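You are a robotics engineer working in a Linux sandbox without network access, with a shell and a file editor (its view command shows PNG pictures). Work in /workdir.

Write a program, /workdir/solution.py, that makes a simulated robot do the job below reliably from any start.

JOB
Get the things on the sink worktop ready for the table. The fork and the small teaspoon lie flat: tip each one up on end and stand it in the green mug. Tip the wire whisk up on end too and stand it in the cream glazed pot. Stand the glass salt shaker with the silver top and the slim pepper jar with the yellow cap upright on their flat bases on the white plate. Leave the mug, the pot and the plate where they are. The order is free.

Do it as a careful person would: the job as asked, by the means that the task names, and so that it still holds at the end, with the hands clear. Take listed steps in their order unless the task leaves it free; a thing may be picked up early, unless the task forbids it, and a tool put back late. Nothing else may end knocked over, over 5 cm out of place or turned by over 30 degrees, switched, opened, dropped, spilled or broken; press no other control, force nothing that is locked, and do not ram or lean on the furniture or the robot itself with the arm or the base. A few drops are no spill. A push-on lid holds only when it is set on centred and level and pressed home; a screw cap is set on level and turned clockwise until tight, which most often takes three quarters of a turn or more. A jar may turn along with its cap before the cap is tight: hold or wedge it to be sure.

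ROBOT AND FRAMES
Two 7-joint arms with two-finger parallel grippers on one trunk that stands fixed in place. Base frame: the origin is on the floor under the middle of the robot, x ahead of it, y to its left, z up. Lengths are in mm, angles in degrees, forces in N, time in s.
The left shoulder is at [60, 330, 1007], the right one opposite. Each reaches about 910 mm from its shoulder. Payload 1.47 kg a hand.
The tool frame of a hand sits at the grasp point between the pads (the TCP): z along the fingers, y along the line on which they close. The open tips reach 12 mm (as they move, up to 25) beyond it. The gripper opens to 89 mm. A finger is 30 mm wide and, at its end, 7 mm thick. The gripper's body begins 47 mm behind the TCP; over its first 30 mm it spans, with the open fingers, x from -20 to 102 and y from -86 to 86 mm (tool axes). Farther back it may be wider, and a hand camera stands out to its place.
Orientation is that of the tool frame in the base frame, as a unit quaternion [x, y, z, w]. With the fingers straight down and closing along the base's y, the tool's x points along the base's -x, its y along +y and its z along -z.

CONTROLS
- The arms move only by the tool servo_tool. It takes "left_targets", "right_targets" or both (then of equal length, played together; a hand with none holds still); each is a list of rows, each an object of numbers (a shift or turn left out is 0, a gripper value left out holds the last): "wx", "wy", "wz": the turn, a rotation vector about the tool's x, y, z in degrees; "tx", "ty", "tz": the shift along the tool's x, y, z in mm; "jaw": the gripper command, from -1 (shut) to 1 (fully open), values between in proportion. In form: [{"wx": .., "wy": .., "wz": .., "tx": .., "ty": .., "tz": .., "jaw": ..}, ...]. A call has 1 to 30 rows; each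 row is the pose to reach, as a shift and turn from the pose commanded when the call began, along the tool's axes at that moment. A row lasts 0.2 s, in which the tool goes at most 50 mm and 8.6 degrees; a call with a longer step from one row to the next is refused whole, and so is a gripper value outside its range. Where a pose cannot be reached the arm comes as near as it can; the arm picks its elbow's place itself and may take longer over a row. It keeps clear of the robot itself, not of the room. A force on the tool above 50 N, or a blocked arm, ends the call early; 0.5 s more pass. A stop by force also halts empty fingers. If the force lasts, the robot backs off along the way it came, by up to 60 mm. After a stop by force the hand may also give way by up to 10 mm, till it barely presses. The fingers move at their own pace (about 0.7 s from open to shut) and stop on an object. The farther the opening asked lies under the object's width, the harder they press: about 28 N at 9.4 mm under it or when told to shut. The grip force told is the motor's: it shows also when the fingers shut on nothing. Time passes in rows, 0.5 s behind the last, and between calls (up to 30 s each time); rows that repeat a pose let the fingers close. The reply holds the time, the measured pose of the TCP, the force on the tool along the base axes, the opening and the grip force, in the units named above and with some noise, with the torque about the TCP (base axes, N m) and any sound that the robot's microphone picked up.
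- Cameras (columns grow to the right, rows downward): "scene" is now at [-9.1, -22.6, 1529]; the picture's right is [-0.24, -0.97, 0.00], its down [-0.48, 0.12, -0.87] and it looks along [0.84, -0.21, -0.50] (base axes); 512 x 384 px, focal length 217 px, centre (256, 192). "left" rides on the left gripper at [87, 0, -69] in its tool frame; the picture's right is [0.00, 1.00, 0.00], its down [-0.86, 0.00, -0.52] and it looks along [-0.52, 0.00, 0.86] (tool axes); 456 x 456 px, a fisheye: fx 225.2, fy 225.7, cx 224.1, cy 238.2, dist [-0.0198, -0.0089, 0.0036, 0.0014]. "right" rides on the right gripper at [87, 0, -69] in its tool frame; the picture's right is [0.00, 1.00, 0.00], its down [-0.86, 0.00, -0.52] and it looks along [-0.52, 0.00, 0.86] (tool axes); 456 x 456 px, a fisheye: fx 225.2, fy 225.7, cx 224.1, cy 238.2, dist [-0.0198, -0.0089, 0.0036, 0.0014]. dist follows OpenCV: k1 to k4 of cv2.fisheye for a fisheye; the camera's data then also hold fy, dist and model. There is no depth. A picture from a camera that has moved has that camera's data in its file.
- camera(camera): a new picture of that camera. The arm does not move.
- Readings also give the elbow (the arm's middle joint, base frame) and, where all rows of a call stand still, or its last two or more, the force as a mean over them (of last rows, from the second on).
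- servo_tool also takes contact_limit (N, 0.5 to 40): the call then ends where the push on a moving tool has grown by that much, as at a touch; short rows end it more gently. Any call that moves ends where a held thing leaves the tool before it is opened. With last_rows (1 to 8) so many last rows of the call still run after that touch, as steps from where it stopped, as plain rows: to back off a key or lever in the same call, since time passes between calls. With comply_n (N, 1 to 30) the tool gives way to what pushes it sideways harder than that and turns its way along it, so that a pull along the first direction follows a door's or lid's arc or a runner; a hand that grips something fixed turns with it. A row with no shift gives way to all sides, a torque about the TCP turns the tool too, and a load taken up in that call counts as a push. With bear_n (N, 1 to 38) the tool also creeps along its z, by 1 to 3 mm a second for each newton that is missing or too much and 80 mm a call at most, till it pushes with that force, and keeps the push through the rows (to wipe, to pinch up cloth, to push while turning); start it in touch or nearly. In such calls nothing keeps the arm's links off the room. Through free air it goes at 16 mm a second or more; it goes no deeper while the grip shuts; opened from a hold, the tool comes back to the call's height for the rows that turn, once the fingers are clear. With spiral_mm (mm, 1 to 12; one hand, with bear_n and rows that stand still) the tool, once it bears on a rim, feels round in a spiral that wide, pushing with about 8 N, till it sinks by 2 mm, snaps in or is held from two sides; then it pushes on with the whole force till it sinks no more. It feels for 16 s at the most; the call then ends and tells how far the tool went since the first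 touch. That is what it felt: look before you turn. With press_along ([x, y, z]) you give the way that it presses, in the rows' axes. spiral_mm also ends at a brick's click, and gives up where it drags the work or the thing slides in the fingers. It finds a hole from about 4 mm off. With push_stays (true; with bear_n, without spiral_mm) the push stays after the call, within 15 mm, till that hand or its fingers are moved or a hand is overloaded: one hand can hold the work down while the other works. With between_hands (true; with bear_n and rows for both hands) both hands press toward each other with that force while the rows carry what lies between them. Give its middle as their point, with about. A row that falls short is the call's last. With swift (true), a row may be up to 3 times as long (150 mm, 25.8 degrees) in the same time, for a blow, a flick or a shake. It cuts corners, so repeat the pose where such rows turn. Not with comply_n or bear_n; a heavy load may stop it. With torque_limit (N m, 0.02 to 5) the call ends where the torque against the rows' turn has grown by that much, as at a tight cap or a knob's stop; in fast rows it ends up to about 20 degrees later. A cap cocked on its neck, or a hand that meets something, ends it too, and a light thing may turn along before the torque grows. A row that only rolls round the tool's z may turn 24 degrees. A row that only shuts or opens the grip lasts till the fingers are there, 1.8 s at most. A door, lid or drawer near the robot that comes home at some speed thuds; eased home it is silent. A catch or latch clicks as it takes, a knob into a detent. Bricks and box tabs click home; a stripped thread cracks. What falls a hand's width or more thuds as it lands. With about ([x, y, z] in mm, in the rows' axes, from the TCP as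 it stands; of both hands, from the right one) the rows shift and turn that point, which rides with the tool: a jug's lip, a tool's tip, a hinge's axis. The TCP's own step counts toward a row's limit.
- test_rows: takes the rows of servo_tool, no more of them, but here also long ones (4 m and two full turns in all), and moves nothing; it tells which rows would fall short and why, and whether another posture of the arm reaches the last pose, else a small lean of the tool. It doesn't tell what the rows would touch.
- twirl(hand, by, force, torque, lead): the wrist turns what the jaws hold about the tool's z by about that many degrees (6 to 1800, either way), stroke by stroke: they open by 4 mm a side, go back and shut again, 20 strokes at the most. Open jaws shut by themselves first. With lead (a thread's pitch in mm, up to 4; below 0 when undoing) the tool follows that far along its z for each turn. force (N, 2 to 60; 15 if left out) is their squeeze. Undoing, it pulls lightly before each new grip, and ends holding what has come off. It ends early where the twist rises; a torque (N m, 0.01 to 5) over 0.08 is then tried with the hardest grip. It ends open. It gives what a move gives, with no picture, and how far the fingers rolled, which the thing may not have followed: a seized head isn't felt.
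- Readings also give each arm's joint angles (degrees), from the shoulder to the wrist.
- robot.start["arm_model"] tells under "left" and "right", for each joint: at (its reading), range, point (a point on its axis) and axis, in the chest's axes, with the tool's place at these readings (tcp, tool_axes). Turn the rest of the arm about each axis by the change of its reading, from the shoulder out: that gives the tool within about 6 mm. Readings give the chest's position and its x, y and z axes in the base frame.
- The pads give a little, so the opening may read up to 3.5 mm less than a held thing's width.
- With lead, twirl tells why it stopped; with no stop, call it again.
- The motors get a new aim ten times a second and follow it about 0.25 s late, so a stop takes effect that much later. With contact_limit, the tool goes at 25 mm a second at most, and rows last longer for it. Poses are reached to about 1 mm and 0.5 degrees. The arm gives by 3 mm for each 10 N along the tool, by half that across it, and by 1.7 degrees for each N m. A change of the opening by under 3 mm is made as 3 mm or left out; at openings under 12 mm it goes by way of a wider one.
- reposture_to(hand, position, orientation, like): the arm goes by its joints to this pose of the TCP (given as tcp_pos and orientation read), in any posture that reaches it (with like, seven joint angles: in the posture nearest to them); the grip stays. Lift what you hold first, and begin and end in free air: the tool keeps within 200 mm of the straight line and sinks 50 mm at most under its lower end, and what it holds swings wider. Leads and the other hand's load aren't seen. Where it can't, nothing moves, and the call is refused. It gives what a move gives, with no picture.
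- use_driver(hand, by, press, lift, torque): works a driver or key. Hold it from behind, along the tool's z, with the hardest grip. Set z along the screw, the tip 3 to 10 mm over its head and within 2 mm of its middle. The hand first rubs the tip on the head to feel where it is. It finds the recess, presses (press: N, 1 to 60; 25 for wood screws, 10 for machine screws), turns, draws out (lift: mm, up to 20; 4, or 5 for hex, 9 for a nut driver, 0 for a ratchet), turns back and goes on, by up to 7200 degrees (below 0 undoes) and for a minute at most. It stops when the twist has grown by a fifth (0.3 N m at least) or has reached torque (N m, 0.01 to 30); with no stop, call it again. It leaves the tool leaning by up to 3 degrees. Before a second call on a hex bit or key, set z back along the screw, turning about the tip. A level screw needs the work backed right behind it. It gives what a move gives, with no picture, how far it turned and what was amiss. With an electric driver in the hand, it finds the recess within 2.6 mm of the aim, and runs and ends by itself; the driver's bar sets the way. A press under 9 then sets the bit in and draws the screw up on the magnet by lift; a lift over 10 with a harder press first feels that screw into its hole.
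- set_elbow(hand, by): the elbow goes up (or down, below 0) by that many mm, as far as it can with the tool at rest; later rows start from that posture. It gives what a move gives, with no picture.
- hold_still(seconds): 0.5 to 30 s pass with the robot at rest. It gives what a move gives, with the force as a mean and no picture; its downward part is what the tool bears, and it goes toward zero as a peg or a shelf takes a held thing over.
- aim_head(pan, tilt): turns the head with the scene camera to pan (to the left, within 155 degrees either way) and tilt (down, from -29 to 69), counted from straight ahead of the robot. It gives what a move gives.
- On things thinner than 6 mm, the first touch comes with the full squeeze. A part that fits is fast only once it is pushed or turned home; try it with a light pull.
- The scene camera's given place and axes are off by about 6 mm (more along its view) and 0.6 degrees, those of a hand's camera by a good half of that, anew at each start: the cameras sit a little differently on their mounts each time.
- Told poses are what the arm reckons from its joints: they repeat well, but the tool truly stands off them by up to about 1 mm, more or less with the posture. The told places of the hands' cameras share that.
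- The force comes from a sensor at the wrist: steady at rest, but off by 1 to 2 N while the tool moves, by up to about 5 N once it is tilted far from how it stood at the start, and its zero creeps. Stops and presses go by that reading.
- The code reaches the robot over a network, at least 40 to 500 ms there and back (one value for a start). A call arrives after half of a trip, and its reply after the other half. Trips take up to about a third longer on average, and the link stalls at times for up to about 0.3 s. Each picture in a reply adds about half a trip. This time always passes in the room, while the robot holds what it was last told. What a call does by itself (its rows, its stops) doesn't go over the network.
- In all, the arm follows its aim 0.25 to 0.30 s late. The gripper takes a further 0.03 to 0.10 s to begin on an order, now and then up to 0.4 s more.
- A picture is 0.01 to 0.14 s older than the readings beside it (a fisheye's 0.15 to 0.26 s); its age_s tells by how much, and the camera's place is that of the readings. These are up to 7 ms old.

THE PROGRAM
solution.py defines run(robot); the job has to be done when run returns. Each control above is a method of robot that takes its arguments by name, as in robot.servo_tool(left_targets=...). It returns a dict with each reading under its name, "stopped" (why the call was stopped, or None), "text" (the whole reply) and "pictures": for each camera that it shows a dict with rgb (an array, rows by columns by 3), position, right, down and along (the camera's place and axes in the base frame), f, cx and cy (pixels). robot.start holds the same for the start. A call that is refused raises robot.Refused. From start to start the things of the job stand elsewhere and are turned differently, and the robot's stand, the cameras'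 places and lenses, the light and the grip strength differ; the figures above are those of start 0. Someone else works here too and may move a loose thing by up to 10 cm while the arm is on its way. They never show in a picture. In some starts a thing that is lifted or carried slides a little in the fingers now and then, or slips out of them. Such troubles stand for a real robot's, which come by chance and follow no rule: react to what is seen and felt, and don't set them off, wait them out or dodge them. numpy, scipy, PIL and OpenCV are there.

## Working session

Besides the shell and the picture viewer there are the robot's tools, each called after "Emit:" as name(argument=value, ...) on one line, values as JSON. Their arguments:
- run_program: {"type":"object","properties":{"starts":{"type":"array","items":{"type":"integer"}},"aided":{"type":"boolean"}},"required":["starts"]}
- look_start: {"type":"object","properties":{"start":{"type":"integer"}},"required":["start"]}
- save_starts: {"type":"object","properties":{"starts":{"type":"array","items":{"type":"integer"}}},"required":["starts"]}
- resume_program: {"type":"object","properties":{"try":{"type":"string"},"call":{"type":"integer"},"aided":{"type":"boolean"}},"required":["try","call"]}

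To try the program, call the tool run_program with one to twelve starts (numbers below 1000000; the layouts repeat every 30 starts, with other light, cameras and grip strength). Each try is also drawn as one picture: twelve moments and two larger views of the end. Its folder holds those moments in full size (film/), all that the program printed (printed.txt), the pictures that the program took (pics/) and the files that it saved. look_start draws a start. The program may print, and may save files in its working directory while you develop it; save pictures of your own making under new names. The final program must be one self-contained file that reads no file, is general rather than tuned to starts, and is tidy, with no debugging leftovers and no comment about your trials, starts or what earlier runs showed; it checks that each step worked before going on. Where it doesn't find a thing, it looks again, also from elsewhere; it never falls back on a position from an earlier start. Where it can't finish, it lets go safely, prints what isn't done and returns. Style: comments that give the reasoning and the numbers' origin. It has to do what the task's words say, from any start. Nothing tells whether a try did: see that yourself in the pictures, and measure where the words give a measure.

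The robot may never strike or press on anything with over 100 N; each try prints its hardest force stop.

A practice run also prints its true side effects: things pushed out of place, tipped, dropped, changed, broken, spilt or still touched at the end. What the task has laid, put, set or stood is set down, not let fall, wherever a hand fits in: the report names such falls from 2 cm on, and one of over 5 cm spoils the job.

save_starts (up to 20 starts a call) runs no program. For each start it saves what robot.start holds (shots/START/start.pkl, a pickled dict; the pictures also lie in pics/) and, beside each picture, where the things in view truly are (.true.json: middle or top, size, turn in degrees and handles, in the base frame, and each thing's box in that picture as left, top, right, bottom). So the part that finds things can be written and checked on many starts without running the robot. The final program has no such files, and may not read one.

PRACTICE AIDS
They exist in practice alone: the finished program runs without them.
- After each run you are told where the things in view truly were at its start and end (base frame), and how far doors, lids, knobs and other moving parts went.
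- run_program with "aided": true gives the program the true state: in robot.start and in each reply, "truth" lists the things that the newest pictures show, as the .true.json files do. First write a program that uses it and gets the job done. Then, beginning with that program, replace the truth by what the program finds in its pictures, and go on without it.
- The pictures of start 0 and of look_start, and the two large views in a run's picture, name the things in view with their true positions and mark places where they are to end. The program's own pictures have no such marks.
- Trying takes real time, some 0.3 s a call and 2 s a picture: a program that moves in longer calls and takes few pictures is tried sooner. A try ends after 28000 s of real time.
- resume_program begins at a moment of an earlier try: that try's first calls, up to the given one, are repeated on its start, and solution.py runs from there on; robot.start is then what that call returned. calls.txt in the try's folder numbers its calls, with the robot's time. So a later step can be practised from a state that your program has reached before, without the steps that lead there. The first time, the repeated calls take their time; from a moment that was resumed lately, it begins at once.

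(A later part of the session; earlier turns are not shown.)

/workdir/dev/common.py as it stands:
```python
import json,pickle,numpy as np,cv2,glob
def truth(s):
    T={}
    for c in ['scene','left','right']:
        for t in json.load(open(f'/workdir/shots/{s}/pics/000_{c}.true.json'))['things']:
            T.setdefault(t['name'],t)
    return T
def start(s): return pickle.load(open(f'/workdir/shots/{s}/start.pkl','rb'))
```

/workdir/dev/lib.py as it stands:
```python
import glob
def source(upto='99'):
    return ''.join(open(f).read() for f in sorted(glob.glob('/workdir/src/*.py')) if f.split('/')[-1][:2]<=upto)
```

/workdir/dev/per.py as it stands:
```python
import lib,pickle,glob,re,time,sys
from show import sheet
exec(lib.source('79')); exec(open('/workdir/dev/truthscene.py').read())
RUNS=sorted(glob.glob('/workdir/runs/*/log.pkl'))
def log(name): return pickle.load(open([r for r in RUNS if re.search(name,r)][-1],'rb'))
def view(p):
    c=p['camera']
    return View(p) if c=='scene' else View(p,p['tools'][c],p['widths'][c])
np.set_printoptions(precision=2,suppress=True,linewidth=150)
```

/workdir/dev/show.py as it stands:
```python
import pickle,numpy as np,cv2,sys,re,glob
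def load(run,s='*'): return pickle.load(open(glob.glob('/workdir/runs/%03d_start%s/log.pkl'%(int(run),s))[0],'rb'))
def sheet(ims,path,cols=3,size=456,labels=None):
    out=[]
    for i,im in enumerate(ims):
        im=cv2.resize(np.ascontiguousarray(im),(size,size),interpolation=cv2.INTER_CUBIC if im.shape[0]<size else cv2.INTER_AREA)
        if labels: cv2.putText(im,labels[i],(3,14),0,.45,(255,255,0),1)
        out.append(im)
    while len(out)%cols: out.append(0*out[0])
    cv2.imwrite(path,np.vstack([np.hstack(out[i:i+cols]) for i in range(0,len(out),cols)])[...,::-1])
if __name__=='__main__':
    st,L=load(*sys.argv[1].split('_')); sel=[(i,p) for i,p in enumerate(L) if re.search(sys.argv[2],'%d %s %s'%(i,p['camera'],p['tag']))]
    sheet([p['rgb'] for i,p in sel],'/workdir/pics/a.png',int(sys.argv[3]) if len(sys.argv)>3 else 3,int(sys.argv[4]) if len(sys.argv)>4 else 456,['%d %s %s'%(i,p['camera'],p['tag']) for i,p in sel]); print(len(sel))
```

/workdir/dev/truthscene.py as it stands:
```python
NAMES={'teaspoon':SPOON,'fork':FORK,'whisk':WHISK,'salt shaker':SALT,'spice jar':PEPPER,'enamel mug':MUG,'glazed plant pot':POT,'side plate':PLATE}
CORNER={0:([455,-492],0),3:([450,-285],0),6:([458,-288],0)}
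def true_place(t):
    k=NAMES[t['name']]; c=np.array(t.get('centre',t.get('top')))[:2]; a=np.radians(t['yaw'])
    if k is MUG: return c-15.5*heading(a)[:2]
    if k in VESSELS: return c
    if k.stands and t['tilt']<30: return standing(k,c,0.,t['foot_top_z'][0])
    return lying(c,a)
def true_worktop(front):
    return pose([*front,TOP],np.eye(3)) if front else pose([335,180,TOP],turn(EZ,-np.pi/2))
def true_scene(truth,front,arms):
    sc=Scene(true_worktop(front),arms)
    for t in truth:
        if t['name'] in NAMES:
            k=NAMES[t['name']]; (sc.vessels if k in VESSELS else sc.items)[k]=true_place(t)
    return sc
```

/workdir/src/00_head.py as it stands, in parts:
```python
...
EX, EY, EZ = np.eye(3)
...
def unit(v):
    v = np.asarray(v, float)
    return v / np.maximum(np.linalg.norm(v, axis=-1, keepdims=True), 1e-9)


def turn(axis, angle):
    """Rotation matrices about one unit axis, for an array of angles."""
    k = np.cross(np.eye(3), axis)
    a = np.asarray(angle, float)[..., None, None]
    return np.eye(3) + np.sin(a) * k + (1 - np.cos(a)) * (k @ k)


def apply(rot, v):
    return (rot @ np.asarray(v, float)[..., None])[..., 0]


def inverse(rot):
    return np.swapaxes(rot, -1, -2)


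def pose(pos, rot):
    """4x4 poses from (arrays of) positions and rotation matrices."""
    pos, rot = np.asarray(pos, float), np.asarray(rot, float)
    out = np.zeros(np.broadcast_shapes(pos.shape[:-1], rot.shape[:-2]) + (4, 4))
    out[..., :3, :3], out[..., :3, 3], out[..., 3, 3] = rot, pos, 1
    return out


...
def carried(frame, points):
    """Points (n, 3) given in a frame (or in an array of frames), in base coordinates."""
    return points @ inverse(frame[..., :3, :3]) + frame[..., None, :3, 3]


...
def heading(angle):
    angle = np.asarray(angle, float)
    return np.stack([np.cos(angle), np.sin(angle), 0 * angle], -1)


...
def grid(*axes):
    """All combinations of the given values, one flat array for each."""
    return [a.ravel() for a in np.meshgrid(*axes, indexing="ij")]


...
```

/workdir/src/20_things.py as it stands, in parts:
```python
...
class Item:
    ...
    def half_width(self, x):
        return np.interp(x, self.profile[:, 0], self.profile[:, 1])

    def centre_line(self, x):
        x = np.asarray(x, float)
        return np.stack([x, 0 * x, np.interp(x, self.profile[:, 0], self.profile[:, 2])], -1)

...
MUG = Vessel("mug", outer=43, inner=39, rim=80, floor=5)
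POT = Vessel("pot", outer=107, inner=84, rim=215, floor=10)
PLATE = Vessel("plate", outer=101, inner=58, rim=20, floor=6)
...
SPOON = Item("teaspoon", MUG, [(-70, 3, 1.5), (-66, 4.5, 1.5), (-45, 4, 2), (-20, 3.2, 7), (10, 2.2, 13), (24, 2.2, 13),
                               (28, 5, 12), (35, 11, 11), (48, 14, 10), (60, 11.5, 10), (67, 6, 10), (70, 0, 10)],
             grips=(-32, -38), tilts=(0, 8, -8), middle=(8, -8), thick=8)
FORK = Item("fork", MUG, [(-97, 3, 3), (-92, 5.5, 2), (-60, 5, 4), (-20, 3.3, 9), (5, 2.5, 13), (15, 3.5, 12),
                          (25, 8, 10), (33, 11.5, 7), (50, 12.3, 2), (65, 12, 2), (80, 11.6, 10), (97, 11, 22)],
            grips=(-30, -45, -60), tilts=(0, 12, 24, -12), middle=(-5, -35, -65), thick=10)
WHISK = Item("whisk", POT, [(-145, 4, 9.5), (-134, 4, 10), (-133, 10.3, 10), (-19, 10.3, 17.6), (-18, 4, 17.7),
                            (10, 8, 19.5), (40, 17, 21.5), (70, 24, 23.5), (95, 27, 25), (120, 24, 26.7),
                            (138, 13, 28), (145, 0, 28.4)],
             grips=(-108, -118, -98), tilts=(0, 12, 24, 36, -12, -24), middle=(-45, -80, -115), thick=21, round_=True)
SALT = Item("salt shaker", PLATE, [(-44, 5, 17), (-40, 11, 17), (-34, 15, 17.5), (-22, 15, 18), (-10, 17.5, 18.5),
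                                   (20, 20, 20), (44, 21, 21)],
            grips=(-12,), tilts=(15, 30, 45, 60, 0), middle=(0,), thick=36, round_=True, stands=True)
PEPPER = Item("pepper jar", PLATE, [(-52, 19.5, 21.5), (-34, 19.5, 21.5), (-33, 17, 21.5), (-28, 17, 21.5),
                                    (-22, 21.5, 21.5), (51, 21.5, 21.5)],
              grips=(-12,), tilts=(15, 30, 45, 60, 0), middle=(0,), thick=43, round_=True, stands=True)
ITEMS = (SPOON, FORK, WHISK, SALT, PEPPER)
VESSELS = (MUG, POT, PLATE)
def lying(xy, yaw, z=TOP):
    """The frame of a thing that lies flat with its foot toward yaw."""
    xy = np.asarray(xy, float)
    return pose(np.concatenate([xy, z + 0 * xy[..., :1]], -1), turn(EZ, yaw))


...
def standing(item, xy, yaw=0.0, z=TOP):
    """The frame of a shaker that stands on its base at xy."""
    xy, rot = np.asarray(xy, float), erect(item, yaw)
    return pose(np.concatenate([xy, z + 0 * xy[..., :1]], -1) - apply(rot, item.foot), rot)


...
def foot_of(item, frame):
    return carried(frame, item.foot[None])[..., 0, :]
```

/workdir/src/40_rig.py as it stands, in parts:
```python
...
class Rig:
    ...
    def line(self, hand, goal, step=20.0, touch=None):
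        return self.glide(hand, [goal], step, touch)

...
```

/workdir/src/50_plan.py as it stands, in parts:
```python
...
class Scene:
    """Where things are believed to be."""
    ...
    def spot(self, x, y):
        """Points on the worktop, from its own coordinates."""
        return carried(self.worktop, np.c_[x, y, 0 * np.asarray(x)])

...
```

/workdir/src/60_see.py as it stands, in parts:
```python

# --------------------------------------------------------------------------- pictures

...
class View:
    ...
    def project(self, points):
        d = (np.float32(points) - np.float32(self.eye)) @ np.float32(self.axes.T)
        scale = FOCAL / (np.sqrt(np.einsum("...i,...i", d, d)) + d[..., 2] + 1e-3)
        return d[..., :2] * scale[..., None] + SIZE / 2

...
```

View /workdir/pics/a.png

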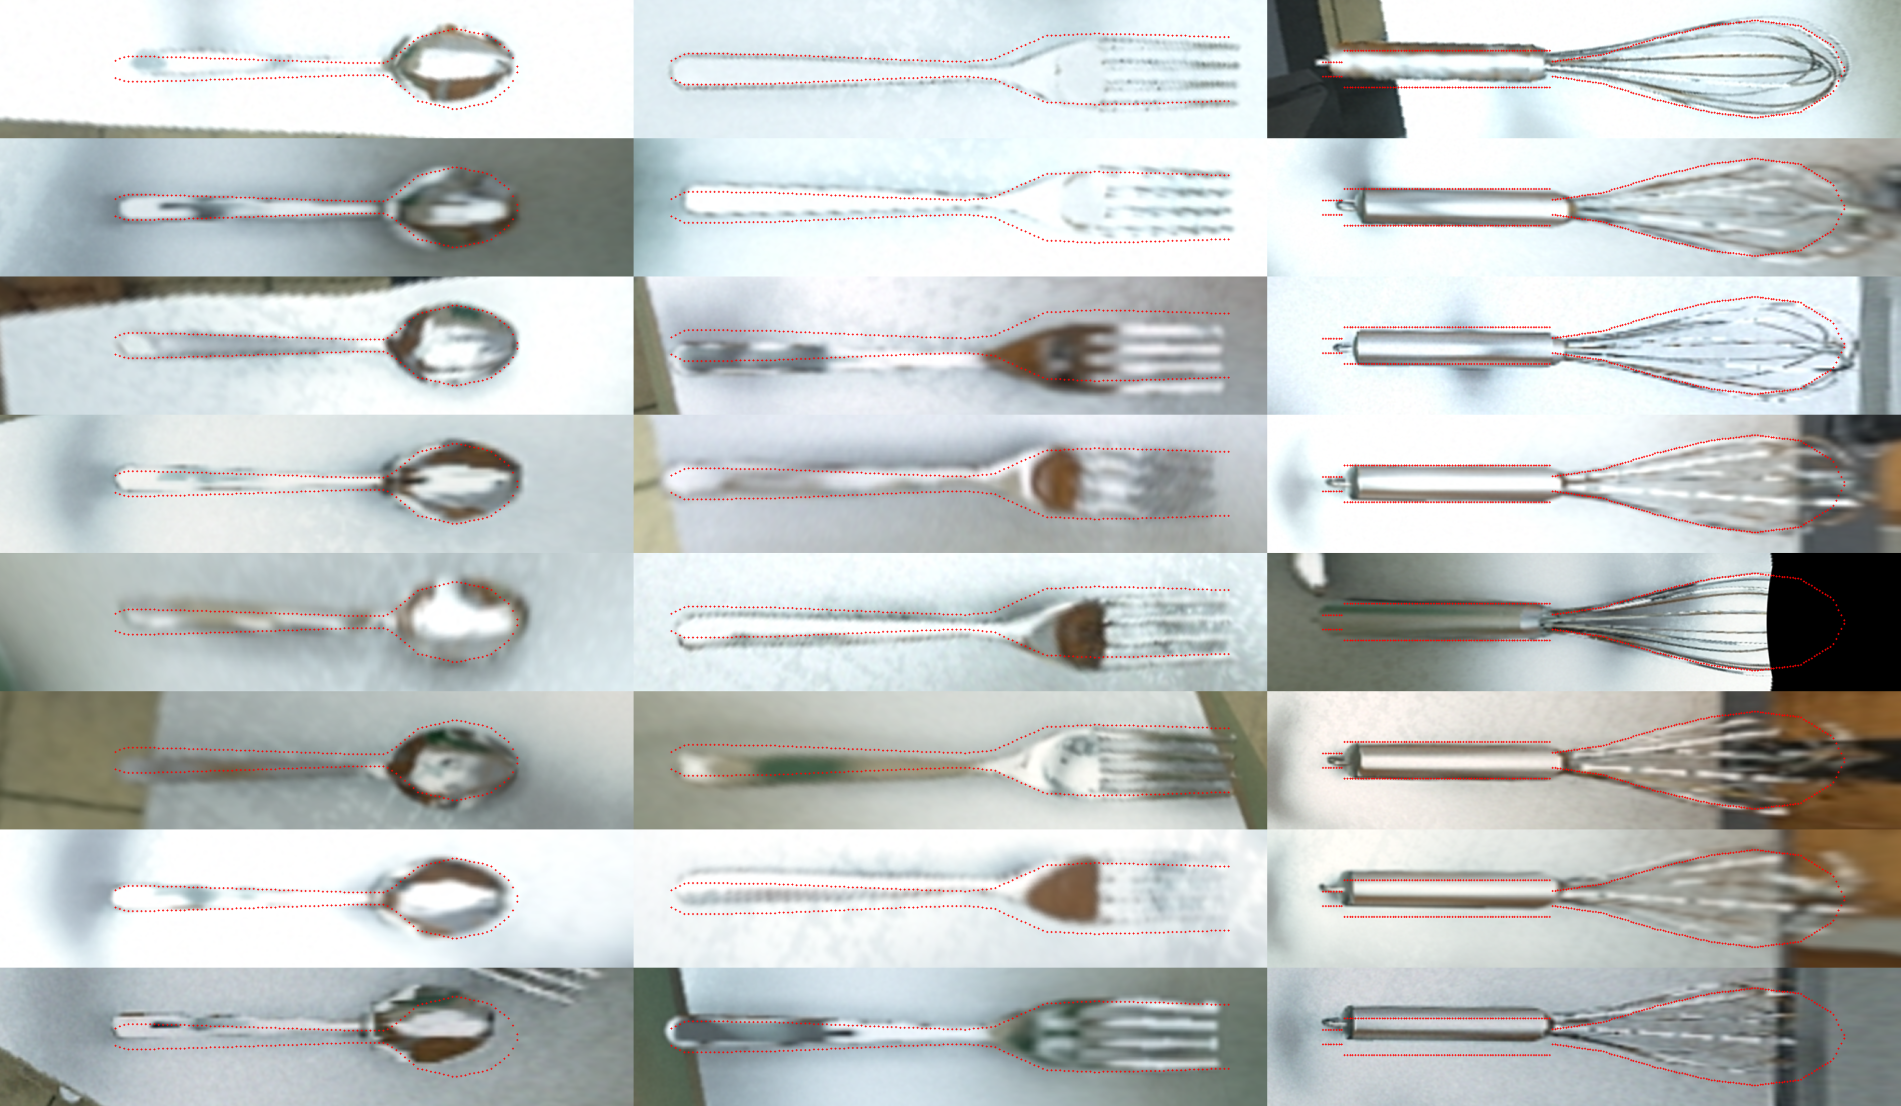

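```bash
cd /workdir; cat > src/65_match.py <<'EOF'


# --------------------------------------------------------------------------- matching outlines

class Outline:
    """Strokes in a thing's frame along which a picture should show edges.

    For a round thing they are drawn as seen from above, and are turned about its `axis` (two points) to face the camera.
    """

    def __init__(self, strokes, axis=None):
        self.strokes, self.axis = [np.array(stroke, float) for stroke in strokes], axis
        self.middle = (np.vstack(self.strokes).min(0) + np.vstack(self.strokes).max(0)) / 2
        self.radius = np.linalg.norm(np.vstack(self.strokes) - self.middle, axis=1).max()

    def points(self, spacing):
        """Evenly spaced points, and which of them are joined to the next."""
        points, joined = [], []
        for stroke in self.strokes:
            at = np.r_[0, np.cumsum(np.linalg.norm(np.diff(stroke, axis=0), axis=1))]
            t = np.linspace(0, at[-1], int(at[-1] / spacing + 2.5))
            points.append(np.stack([np.interp(t, at, column) for column in stroke.T], -1))
            joined.append(t < t[-1])
        return np.float32(np.vstack(points)), np.flatnonzero(np.concatenate(joined))

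    def facing(self, frames, eye):
        if self.axis is None:
            return frames
        origin, along = self.axis[0], unit(self.axis[1] - self.axis[0])
        sight = apply(inverse(frames[:, :3, :3]), eye - frames[:, :3, 3]) - origin
        rot = turn(along, np.arctan2(-sight[:, 1], sight @ np.cross(along, EY)))
        return frames @ pose(origin - rot @ origin, rot)


def circle(radius, height):
    return heading(np.linspace(0, 2 * np.pi, 41)) * radius + height * EZ


def sides(item, scale=1.0, start=-np.inf, end=np.inf):
    """Both edges of a thing between two places on its length."""
    x = np.unique(np.clip(item.profile[:, 0], start, end))
    return [item.centre_line(x) + side * scale * item.half_width(x)[:, None] * EY for side in (1, -1)]


def hoop(item, x, whole=False):
    """A ring round a round thing, or the half of it that faces the camera."""
    angle = np.linspace(0, (1 + whole) * np.pi, 21)[:, None]
    return item.centre_line(x) + item.half_width(x) * (np.cos(angle) * EY + np.sin(angle) * EZ)


def item_outline(item, *strokes):
    return Outline(strokes, item.centre_line(item.ends) if item.round else None)


OUTLINES = {
    MUG: Outline([circle(43, 80), circle(38.5, 80)]),
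    POT: Outline([circle(106, 210), circle(85, 215)]),
    PLATE: Outline([circle(101, 20)]),
    SPOON: item_outline(SPOON, *sides(SPOON), [(-70, -3, 1.5), (-70, 3, 1.5)]),
    FORK: item_outline(FORK, *sides(FORK), *sides(FORK, 0.35, start=52), [(-97, -4, 3), (-97, 4, 3)]),
    WHISK: item_outline(WHISK, *sides(WHISK, start=-133), hoop(WHISK, -133), hoop(WHISK, -19)),
    SALT: item_outline(SALT, *sides(SALT), hoop(SALT, -34, whole=True), hoop(SALT, -22), hoop(SALT, 44)),
    PEPPER: item_outline(PEPPER, *sides(PEPPER), hoop(PEPPER, -52, whole=True), hoop(PEPPER, -34), hoop(PEPPER, 51)),
}


def rim_crossing(points, eye, height):
    """Where the lines of sight to points pass a height, seen from above."""
    share = np.maximum((height - points[..., 2:]) / (eye[2] - points[..., 2:]), 0)
    return points[..., :2] + share * (np.float32(eye[:2]) - points[..., :2])


def match(view, free, outline, frames, tolerance, hidden=None):
    """For each frame, the mean log odds along the outline, and the share of the outline that is in sight."""
    points, joined = outline.points(2.5 * tolerance + 2)
    middles = carried(frames, outline.middle[None])[:, 0]
    distance = np.linalg.norm(middles - view.eye, axis=1)
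    off_centre = np.linalg.norm(view.project(middles) - SIZE / 2, axis=1)
    live = np.flatnonzero(off_centre < SIZE / 2 + 0.3 * FOCAL * outline.radius / distance)
    odds, seen = np.zeros((2, len(frames)))
    if len(live) == 0:
        return odds, seen
    evidence = view.evidence(tolerance * FOCAL / 2 / np.percentile(distance[live], 30)).ravel()
    for part in np.array_split(live, len(live) * len(points) // 60000 + 1):
        world = carried(np.float32(outline.facing(frames[part], view.eye)), points)
        pixels = view.project(world)
        a, step = pixels[:, joined], pixels[:, joined + 1] - pixels[:, joined]
        column, row = np.moveaxis(np.clip(a + step / 2 + 0.5, 0, SIZE - 1).astype(np.int32), -1, 0)
        direction = (np.arctan2(step[..., 1], step[..., 0]) * (BINS / np.pi) + (2 * BINS + 0.5)).astype(np.int32) % BINS
        length = np.sqrt(step[..., 0] ** 2 + step[..., 1] ** 2)
        index = row * SIZE + column
        weight = length * free.ravel()[index]
        if hidden is not None:
            weight *= ~hidden(world[:, joined], frames[part], view.eye)
        whole = length.sum(1)
        odds[part] = (weight * evidence[index * BINS + direction]).sum(1) / whole
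        seen[part] = weight.sum(1) / whole
    return odds, seen


class Search:
    """Looks for one thing in several views. `place` turns rows of parameters into frames."""

    def __init__(self, outline, place, views, masks, hidden=None):
        self.outline, self.place, self.hidden = outline, place, hidden
        self.views, self.masks = views, masks

    def odds(self, values, tolerance):
        frames = self.place(values)
        return sum(match(view, free, self.outline, frames, tolerance, self.hidden)[0]
                   for view, free in zip(self.views, self.masks))

    def climb(self, values, steps, tolerance, rounds=3):
        """Moves each row of parameters uphill, by steps that halve."""
        moves = np.stack(grid(*[(0, -1, 1) if step else (0,) for step in steps]), -1) * steps
        for _ in range(rounds):
            trials = values[:, None] + moves
            odds = self.odds(trials.reshape(-1, len(steps)), tolerance).reshape(len(values), -1)
            values, moves = trials[np.arange(len(values)), odds.argmax(1)], moves / 1.6
        return values, odds.max(1)

    def best(self, values, steps, tolerance, fine):
        """The best of a grid of parameters with these steps, after refining the likeliest."""
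        steps = np.array(steps, float)
        values = values[np.argsort(-self.odds(values, tolerance))[:300]]
        values, odds = self.climb(values, steps / 2, (tolerance + fine) / 2, rounds=2)
        values, odds = self.climb(values[np.argsort(-odds)[:40]], steps / 3, fine)
        return values[np.argmax(odds)], odds.max()
EOF
cd dev; cat > t_ves.py <<'EOF'
from per import *
def front(st):
    T={t['name']:t for t in st['truth']}
    pot=T['glazed plant pot']['centre']
    return ([455,-492] if pot[1]<150 else [452,-286]) if pot[1]>0 else None
def truth_of(ps,k):
    for p in ps[::-1]:
        for t in p['truth']:
            if NAMES.get(t['name']) is k: return t
if __name__=='__main__':
  for r in RUNS:
    st,L=pickle.load(open(r,'rb')); ps=[p for p in L if p['tag']=='survey'][:4]
    vs=[view(p) for p in ps]; sc=Scene(true_worktop(front(st)),{})
    x,y=grid(np.arange(-20,640,8.),np.arange(-20,700,8.)); xy=sc.spot(x,y)[:,:2]
    s=''
    for k in VESSELS:
        t0=time.time(); S=Search(OUTLINES[k],lambda v:lying(v,0.),vs,[v.free for v in vs])
        v,o=S.best(xy,(8,8),4,2.5); tr=true_place(truth_of(ps,k))
        far=xy[np.linalg.norm(xy-tr,axis=1)>45]; v2,o2=S.best(far,(8,8),4,2.5)
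        s+=' | %s %s %.2f rival %.2f %.1fs'%(k.name,v-tr,o,o2,(time.time()-t0)/2)
    for k in ITEMS:
        t0=time.time(); tr=true_place(truth_of(ps,k))
        if k.stands:
            S=Search(OUTLINES[k],lambda v:standing(k,v),vs,[v.free for v in vs]); val=xy; steps=(8,8); c=foot_of(k,tr)[:2]
        else:
            S=Search(OUTLINES[k],lambda v:lying(v[:,:2],v[:,2]),vs,[v.free for v in vs]); i,a=grid(np.arange(len(xy)),np.radians(np.arange(0,360,10))); val=np.c_[xy[i],a]; steps=(8,8,.17); c=tr[:2,3]
        v,o=S.best(val,steps,4,2.5); dt=time.time()-t0
        v2,o2=S.best(val[np.linalg.norm(val[:,:2]-c,axis=1)>60],steps,4,2.5)
        s+='\n    %s %s %s %.2f rival %.2f at %s %.1fs'%(k.name,v[:2]-c,'' if k.stands else '%.0f'%((np.degrees(v[2]-np.arctan2(tr[1,0],tr[0,0]))+180)%360-180),o,o2,v2[:2].round(),dt)
    print(r.split('/')[-2],s,flush=True)
EOF
timeout 550 python3 t_ves.py
```

```text
009_start1  | mug [-396.24  101.86] -0.43 rival -0.43 0.5s | pot [ 134. -336.] 0.00 rival 0.00 0.4s | plate [-0.38 -6.87] 0.67 rival -0.75 0.4s
    teaspoon [-4.12  0.38] -3 0.41 rival 0.14 at [603.  84.] 2.8s
    fork [-7.88  0.04] 0 0.04 rival -0.00 at [470.   2.] 4.6s
    whisk [ 0.83 -4.54] 1 -0.08 rival -0.39 at [473. 171.] 6.3s
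    salt shaker [ 21.17 434.83]  -0.23 rival -0.23 at [434. 211.] 0.2s
    pepper jar [-0.37 -0.83]  0.75 rival -0.30 at [448. 211.] 0.2s
013_start0  | mug [ 0.91 -7.24] 1.02 rival 0.00 0.5s | pot [-391.  141.] 0.00 rival 0.00 0.4s | plate [-3.38 -5.17] 1.89 rival -0.44 0.3s
    teaspoon [ 86.33 397.88] 97 0.20 rival 0.20 at [595. 129.] 3.1s
    fork [70.   -9.21] 176 -0.19 rival -0.19 at [ 635. -242.] 3.8s
    whisk [-2.46 -6.46] 0 -0.03 rival -0.08 at [ 439. -502.] 5.9s
    salt shaker [-338.67 -312.  ]  0.00 rival 0.00 at [ 428. -504.] 0.3s
    pepper jar [-3.46 -4.67]  0.50 rival 0.00 at [ 428. -506.] 0.3s
013_start13  | mug [ 0.44 -1.36] -0.18 rival -0.25 0.6s | pot [ 118. -336.] 0.00 rival 0.00 0.5s | plate [ 1. -1.] 0.27 rival -0.59 0.4s
    teaspoon [103.67 -58.83] -14 0.19 rival 0.19 at [635.  85.] 3.3s
    fork [-2.83 -0.46] 1 0.09 rival 0.07 at [618.  20.] 4.5s
    whisk [ 0.12 -1.04] 1 0.21 rival -0.30 at [412. 204.] 6.0s
    salt shaker [124.33  88.  ]  -0.20 rival -0.20 at [507.  24.] 0.2s
    pepper jar [ 80.17 331.17]  -0.13 rival -0.13 at [505.  21.] 0.3s
013_start4  | mug [-5.64 -3.49] 1.04 rival -0.27 0.5s | pot [ 147. -217.] 0.00 rival 0.00 0.3s | plate [-3. -1.] 0.51 rival -0.54 0.3s
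    teaspoon [124.5  21.5] 5 0.23 rival 0.23 at [508.  99.] 2.8s
    fork [-2.5  -9.87] -1 0.14 rival 0.02 at [363. 165.] 4.2s
    whisk [-167.21  277.96] -91 0.04 rival 0.04 at [373. 200.] 5.7s
    salt shaker [141.62 234.5 ]  -0.07 rival -0.07 at [528.  18.] 0.2s
    pepper jar [-1.54 -0.04]  0.50 rival -0.06 at [385. 211.] 0.2s
017_start4  | mug [-3.43 -4.65] 1.11 rival -0.19 0.4s | pot [ 123. -217.] 0.00 rival 0.00 0.3s | plate [-3.88 -2.04] 0.63 rival -0.63 0.3s
    teaspoon [125.54  19.63] 6 0.21 rival 0.21 at [510.  97.] 2.7s
    fork [-4.   -2.83] 0 0.14 rival 0.06 at [363. 168.] 4.1s
    whisk [-165.54  283.79] -92 -0.00 rival -0.00 at [374. 206.] 5.4s
    salt shaker [ -4.62 427.83]  -0.08 rival -0.08 at [381. 211.] 0.2s
    pepper jar [-0.17  0.12]  0.44 rival -0.06 at [380. 210.] 0.2s
018_start103  | mug [-452.48    5.89] -0.31 rival -0.31 0.5s | pot [ 110. -216.] 0.00 rival 0.00 0.4s | plate [ 0.   -2.67] 1.22 rival -0.57 0.4s
    teaspoon [  79.71 -115.37] -16 0.20 rival 0.20 at [611.  29.] 3.0s
    fork [-14.21 -57.62] -4 0.06 rival 0.02 at [605.  27.] 4.4s
    whisk [-0.5   1.46] 1 -0.10 rival -0.33 at [414. 198.] 5.3s
    salt shaker [131.88  86.83]  -0.22 rival -0.22 at [515.  23.] 0.2s
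    pepper jar [ 0.54 -0.5 ]  -0.07 rival -0.24 at [509.  22.] 0.2s
018_start108  | mug [-513.69  147.33] -0.18 rival -0.18 0.5s | pot [ 179. -300.] 0.00 rival 0.00 0.4s | plate [ 0.79 -5.  ] 0.69 rival -0.75 0.3s
    teaspoon [-162.54 -162.96] -165 0.09 rival 0.09 at [482. -23.] 2.9s
    fork [-52.79 -62.88] -179 0.13 rival 0.13 at [437. -17.] 4.2s
    whisk [-3.83 -3.5 ] 1 0.21 rival -0.23 at [316. 204.] 5.8s
    salt shaker [  7.54 494.83]  -0.07 rival -0.07 at [372. 203.] 0.2s
    pepper jar [-0.87 -3.5 ]  0.60 rival -0.04 at [370. 204.] 0.2s
018_start116  | mug [0.61 2.22] 0.94 rival -0.42 0.5s | pot [ 138. -240.] 0.00 rival 0.00 0.3s | plate [1.67 0.  ] 2.78 rival -0.69 0.3s
    teaspoon [ -5.83 124.5 ] 172 0.18 rival 0.18 at [723. 182.] 2.8s
    fork [  97.29 -164.83] -27 -0.14 rival -0.14 at [543. -68.] 4.1s
    whisk [0.17 1.  ] 3 -0.13 rival -0.42 at [415. 203.] 5.5s
    salt shaker [ 0.67 -1.62]  0.01 rival -0.26 at [436. 212.] 0.2s
    pepper jar [-1.5 -1.5]  0.65 rival -0.29 at [447. 210.] 0.2s
018_start119  | mug [ 2.36 -2.13] 0.50 rival -0.22 0.5s | pot [ 172. -145.] 0.00 rival 0.00 0.3s | plate [3.62 0.5 ] 0.41 rival -0.79 0.3s
    teaspoon [-116.04 -134.71] -171 -0.13 rival -0.13 at [422.  -5.] 2.8s
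    fork [-108.46  211.17] -8 -0.18 rival -0.18 at [310. 209.] 4.2s
    whisk [-170.17  353.17] -95 -0.09 rival -0.09 at [320. 208.] 5.5s
    salt shaker [-22.12 427.17]  -0.12 rival -0.12 at [375. 202.] 0.2s
    pepper jar [3.5  0.17]  0.34 rival -0.11 at [375. 204.] 0.2s
018_start96  | mug [ 2.17 -2.02] 0.73 rival 0.00 0.5s | pot [-472.  166.] 0.00 rival 0.00 0.4s | plate [ 2.5  -3.17] 1.98 rival -0.31 0.3s
    teaspoon [ 121.5 -228.5] 100 0.45 rival 0.45 at [ 632. -280.] 2.7s
    fork [-93.   211.17] 178 0.13 rival 0.13 at [472. 159.] 4.3s
    whisk [2.   0.67] 0 -0.05 rival -0.22 at [454. 330.] 6.0s
    salt shaker [195.87 601.5 ]  0.01 rival 0.01 at [740. 404.] 0.2s
    pepper jar [ 1.46 -2.12]  0.42 rival 0.01 at [737. 403.] 0.3s
018_start97  | mug [-0.67 -5.14] 0.85 rival -0.50 0.5s | pot [ 166. -271.] 0.00 rival 0.00 0.4s | plate [ 3.83 -4.  ] 0.63 rival -0.72 0.3s
    teaspoon [-0.54 -6.5 ] 1 0.30 rival -0.13 at [533. 181.] 3.0s
    fork [112.   -97.46] -12 -0.16 rival -0.16 at [558. -47.] 4.3s
    whisk [-1.88 -2.5 ] 1 0.16 rival -0.40 at [393. 185.] 5.5s
    salt shaker [ 47.5  366.79]  -0.31 rival -0.31 at [434. 210.] 0.2s
    pepper jar [6.5  5.54]  -0.11 rival -0.28 at [410. 162.] 0.2s
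```

```bash
cd /workdir/dev; cat >> per.py <<'EOF'
def front(st):
    T={t['name']:t for t in st['truth']}
    pot=T['glazed plant pot']['centre']
    return ([455,-492] if pot[1]<150 else [452,-286]) if pot[1]>0 else None
def truth_of(ps,k):
    for p in ps[::-1]:
        for t in p['truth']:
            if NAMES.get(t['name']) is k: return t
def params(k,t):
    tr=true_place(t)
    if k in VESSELS: return tr,(lambda v:lying(v,0.)),np.array([1.,1])
    if k.stands: return foot_of(k,tr)[:2],(lambda v:standing(k,v,0.,t['foot_top_z'][0])),np.array([1.,1])
    return np.r_[tr[:2,3],np.arctan2(tr[1,0],tr[0,0])],(lambda v:lying(v[:,:2],v[:,2])),np.array([1,1,.012])
def crop(v,outline,frame,size=300,mode='both',dots=True):
    pts,j=outline.points(5); uv=v.project(carried(outline.facing(frame[None],v.eye),pts))[0]
    c=(uv.min(0)+uv.max(0))/2; h=np.ptp(uv,axis=0).max()/2*1.15+8; k=size/2/h
    M=np.array([[k,0,size/2-k*c[0]],[0,k,size/2-k*c[1]]])
    a=cv2.warpAffine(np.clip(v.rgb,0,255).astype('u1'),M,(size,size),flags=cv2.INTER_CUBIC)
    b=cv2.warpAffine(np.dstack([(255-255*v.edges.max(-1)-30*~v.free).astype('u1')]*3),M,(size,size),flags=cv2.INTER_NEAREST)
    for q in (uv-c)*k+size/2:
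        cv2.circle(b,tuple(q.round().astype(int).tolist()),1,(255,0,0),-1)
        if mode=='rgb': cv2.circle(a,tuple(q.round().astype(int).tolist()),1,(255,0,0),-1)
    return [a] if mode=='rgb' else [a,b]
EOF
cat > t_crop.py <<'EOF'
from per import *
K={k.name.split()[0]:k for k in ITEMS+VESSELS}
ims=[];lab=[]
for name in sys.argv[3].split(','):
  k=K[name]
  for r in RUNS:
    if not re.search(sys.argv[1],r): continue
    st,L=pickle.load(open(r,'rb'))
    for i,p in enumerate(L):
        t=truth_of([p],k)
        if t is None or not re.search(sys.argv[2].replace('X',k.name),p['tag']): continue
        v=view(p); val,place,st_=params(k,t); S=Search(OUTLINES[k],place,[v],[v.free])
        best,o=S.climb(val[None],st_*3,2.,4)
        seen=match(v,v.free,OUTLINES[k],place(best),2.)[1][0]
        if seen<.5: continue
        ims+=crop(v,OUTLINES[k],place(best)[0]); lab+=['%s %d d%.0f'%(r.split('start')[-1][:-8],i,np.linalg.norm(v.eye-t.get('centre',t.get('top')))),'%.2f %s'%(o[0],(best[0]-val)[:2].round())]
n=min(len(ims)//2,24); sel=np.linspace(0,len(ims)//2-1,n).astype(int); sel=np.c_[2*sel,2*sel+1].ravel()
sheet([ims[i] for i in sel],'/workdir/pics/a.png',8,240,[lab[i] for i in sel])
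EOF
sed -i 's/(255,255,0),1)/(255,0,255),1)/' show.py
python3 t_crop.py '018' survey teaspoon,fork,whisk,salt
```

```text
(no output)
```

View /workdir/pics/a.png

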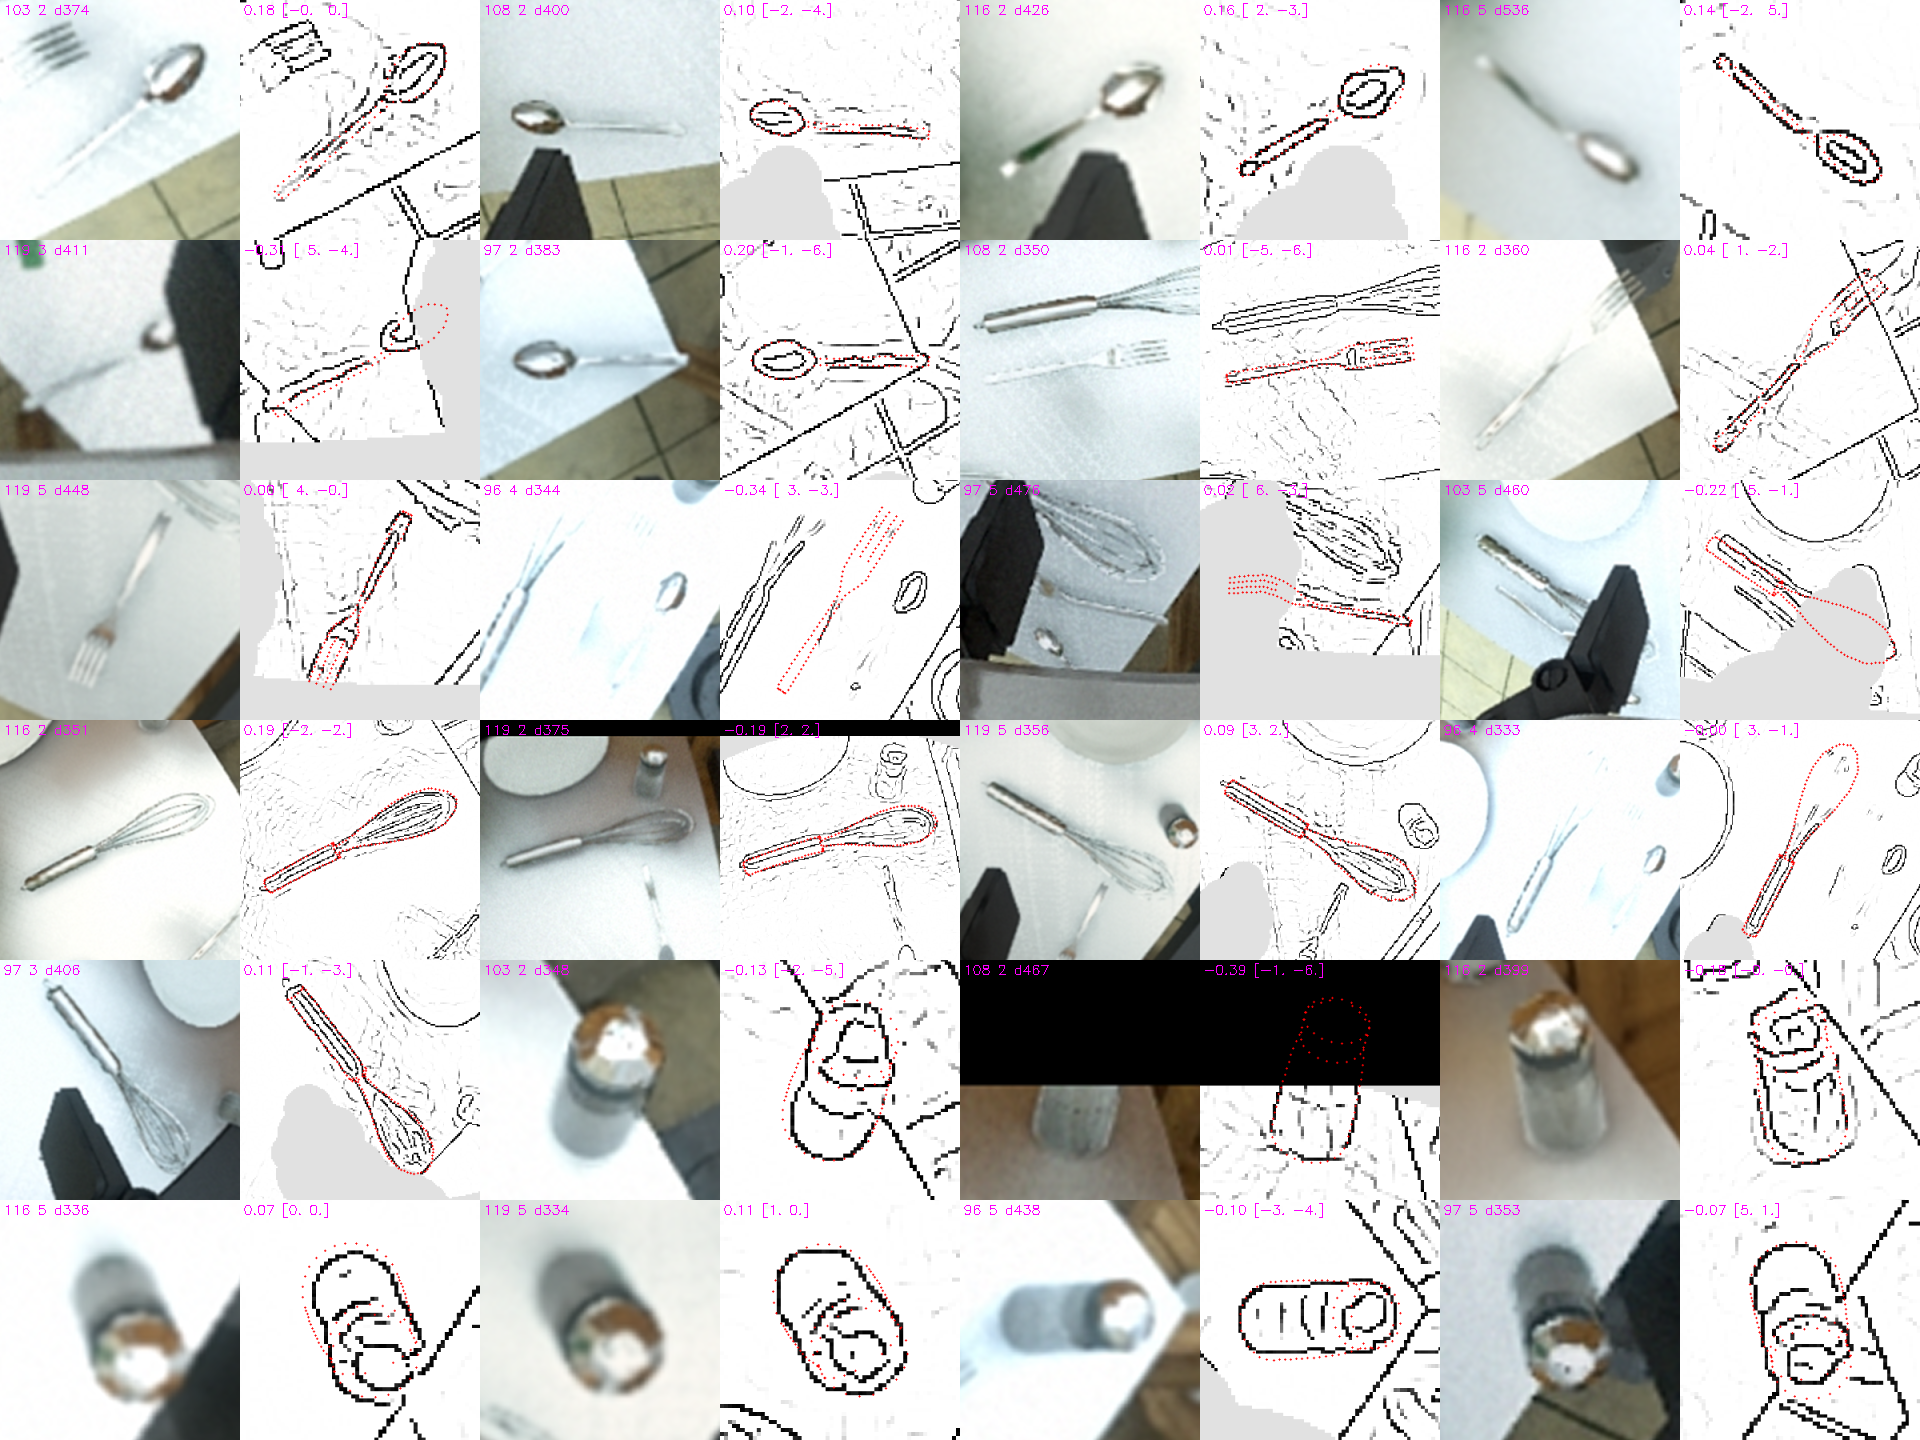

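```bash
cd /workdir/dev; sed -i "s/if seen<.5: continue/if seen<.7: continue/" t_crop.py; python3 t_crop.py '018' 'close X|hover X|check X' salt,pepper
```

```text
(no output)
```

View /workdir/pics/a.png

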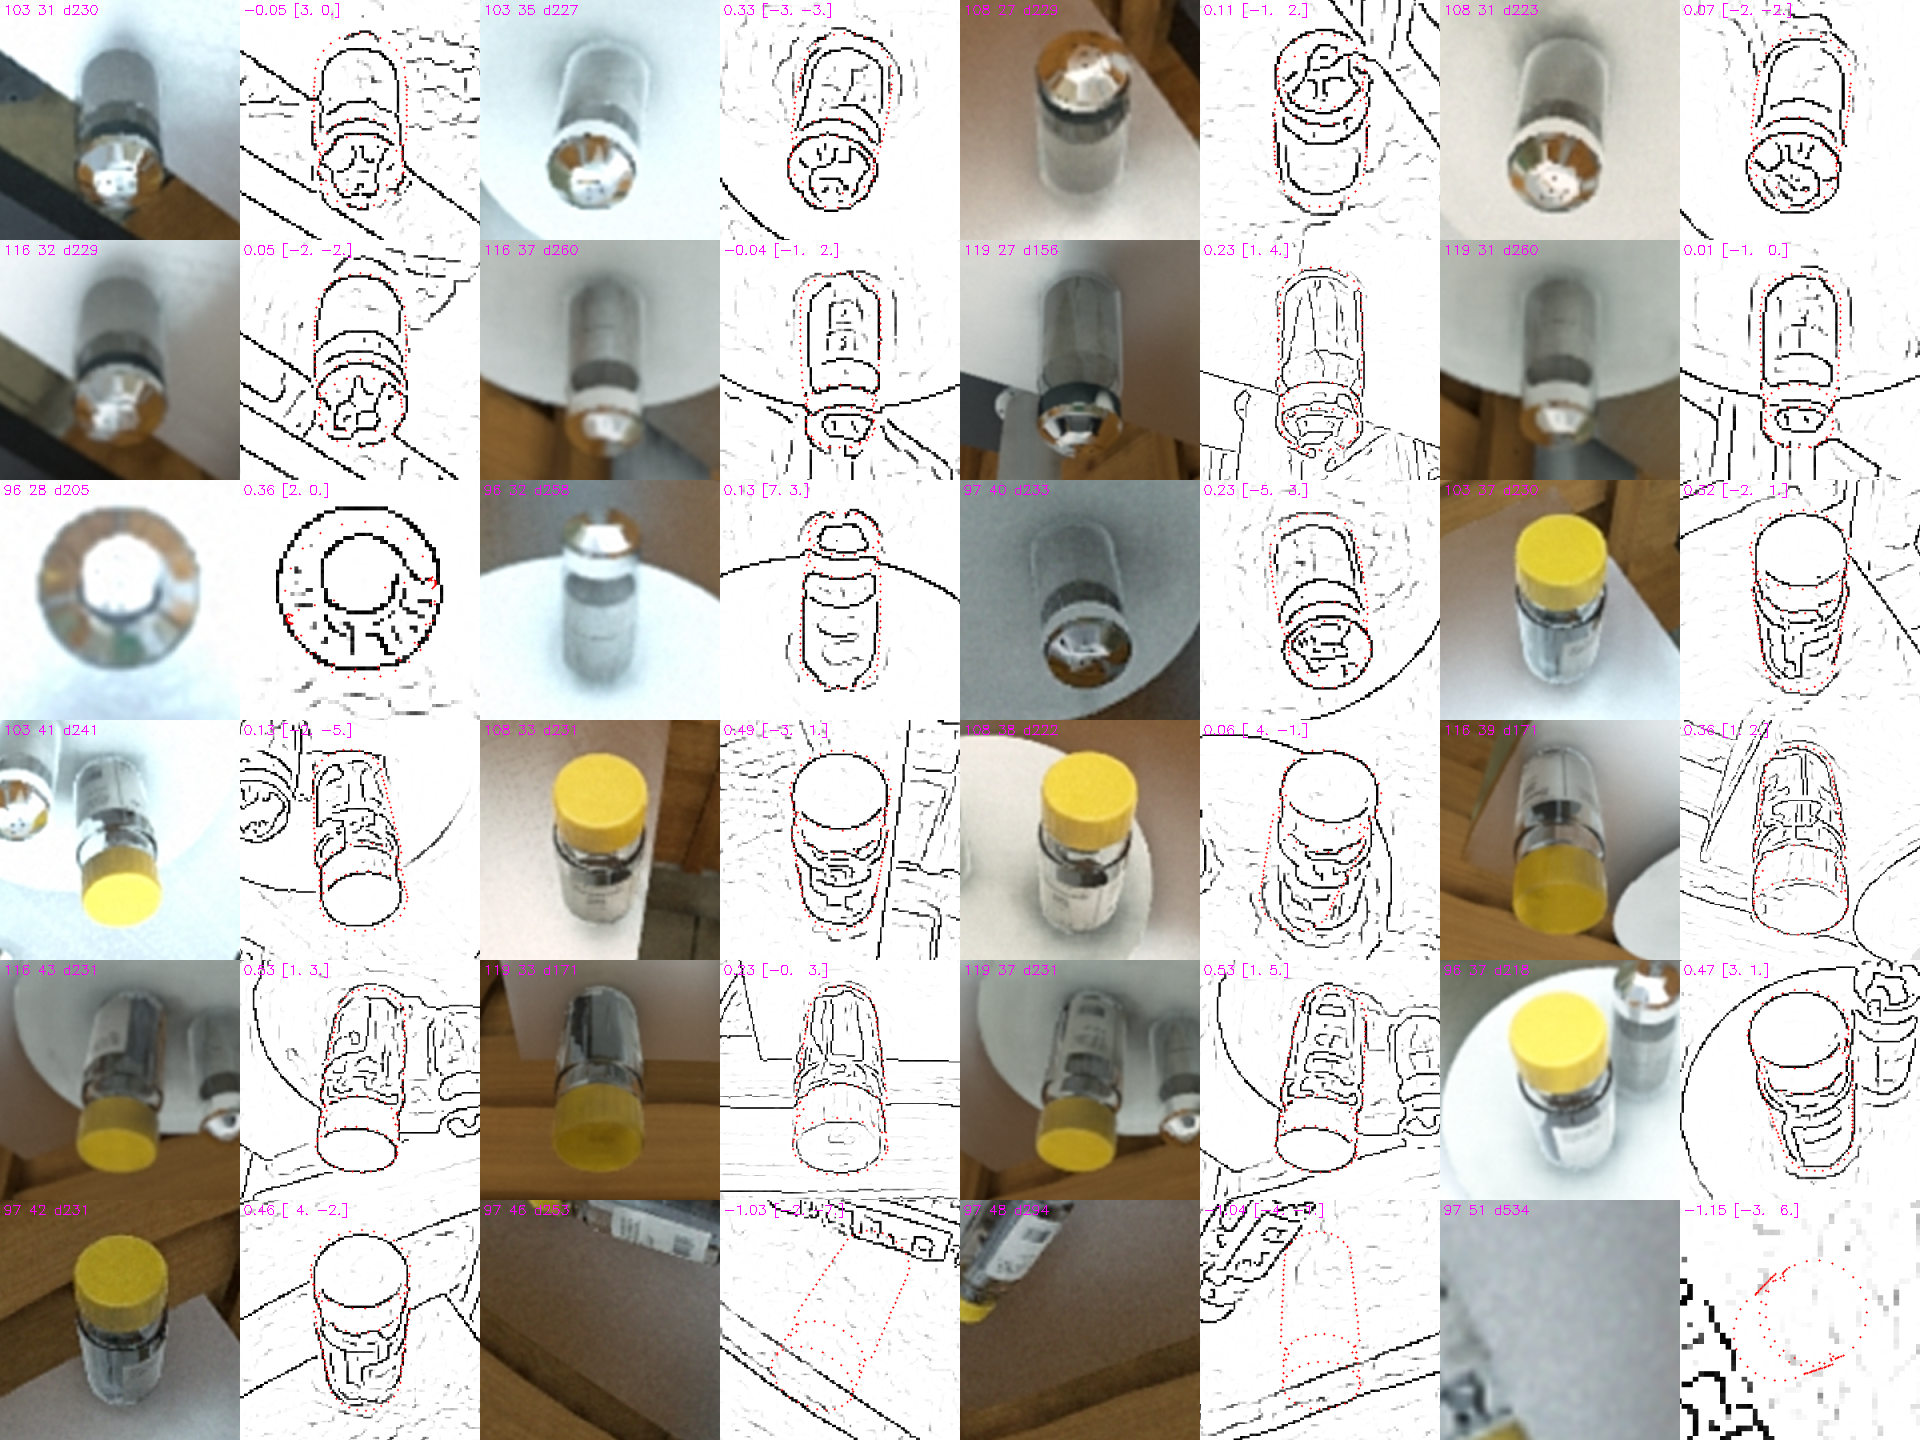

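```bash
cd /workdir/dev; python3 - <<'EOF'
from per import *
from cam import project
from common import start
ims=[]
for s,fr in ((4,None),(6,[452,-286])):
    st=start(s); W=true_worktop(fr)
    x=np.arange(-100,750,1.7); y=np.arange(-100,1300,1.7)
    X=carried(W,np.stack(np.broadcast_arrays(x[None],y[::-1,None],0.),-1).reshape(-1,3)).reshape(len(y),len(x),3)
    for c in ('scene','left'):
        p=st['pictures'][c]; uv,ok=project(p,X); im=cv2.remap(p['rgb'],uv.astype('f4'),None,cv2.INTER_CUBIC); im[~ok]=0
        for g in range(0,1300,100):
            r=int((y[-1]-g)/1.7); cv2.line(im,(0,r),(8,r),(255,0,0)); cv2.putText(im,str(g),(10,r+4),0,.35,(255,0,0))
        for g in range(0,750,100):
            r=int((g+100)/1.7); cv2.line(im,(r,0),(r,8),(255,0,0)); cv2.putText(im,str(g),(r-8,20),0,.35,(255,0,0))
        ims.append(im)
cv2.imwrite('/workdir/pics/a.png',np.hstack(ims)[...,::-1])
EOF
```

```text
(no output)
```

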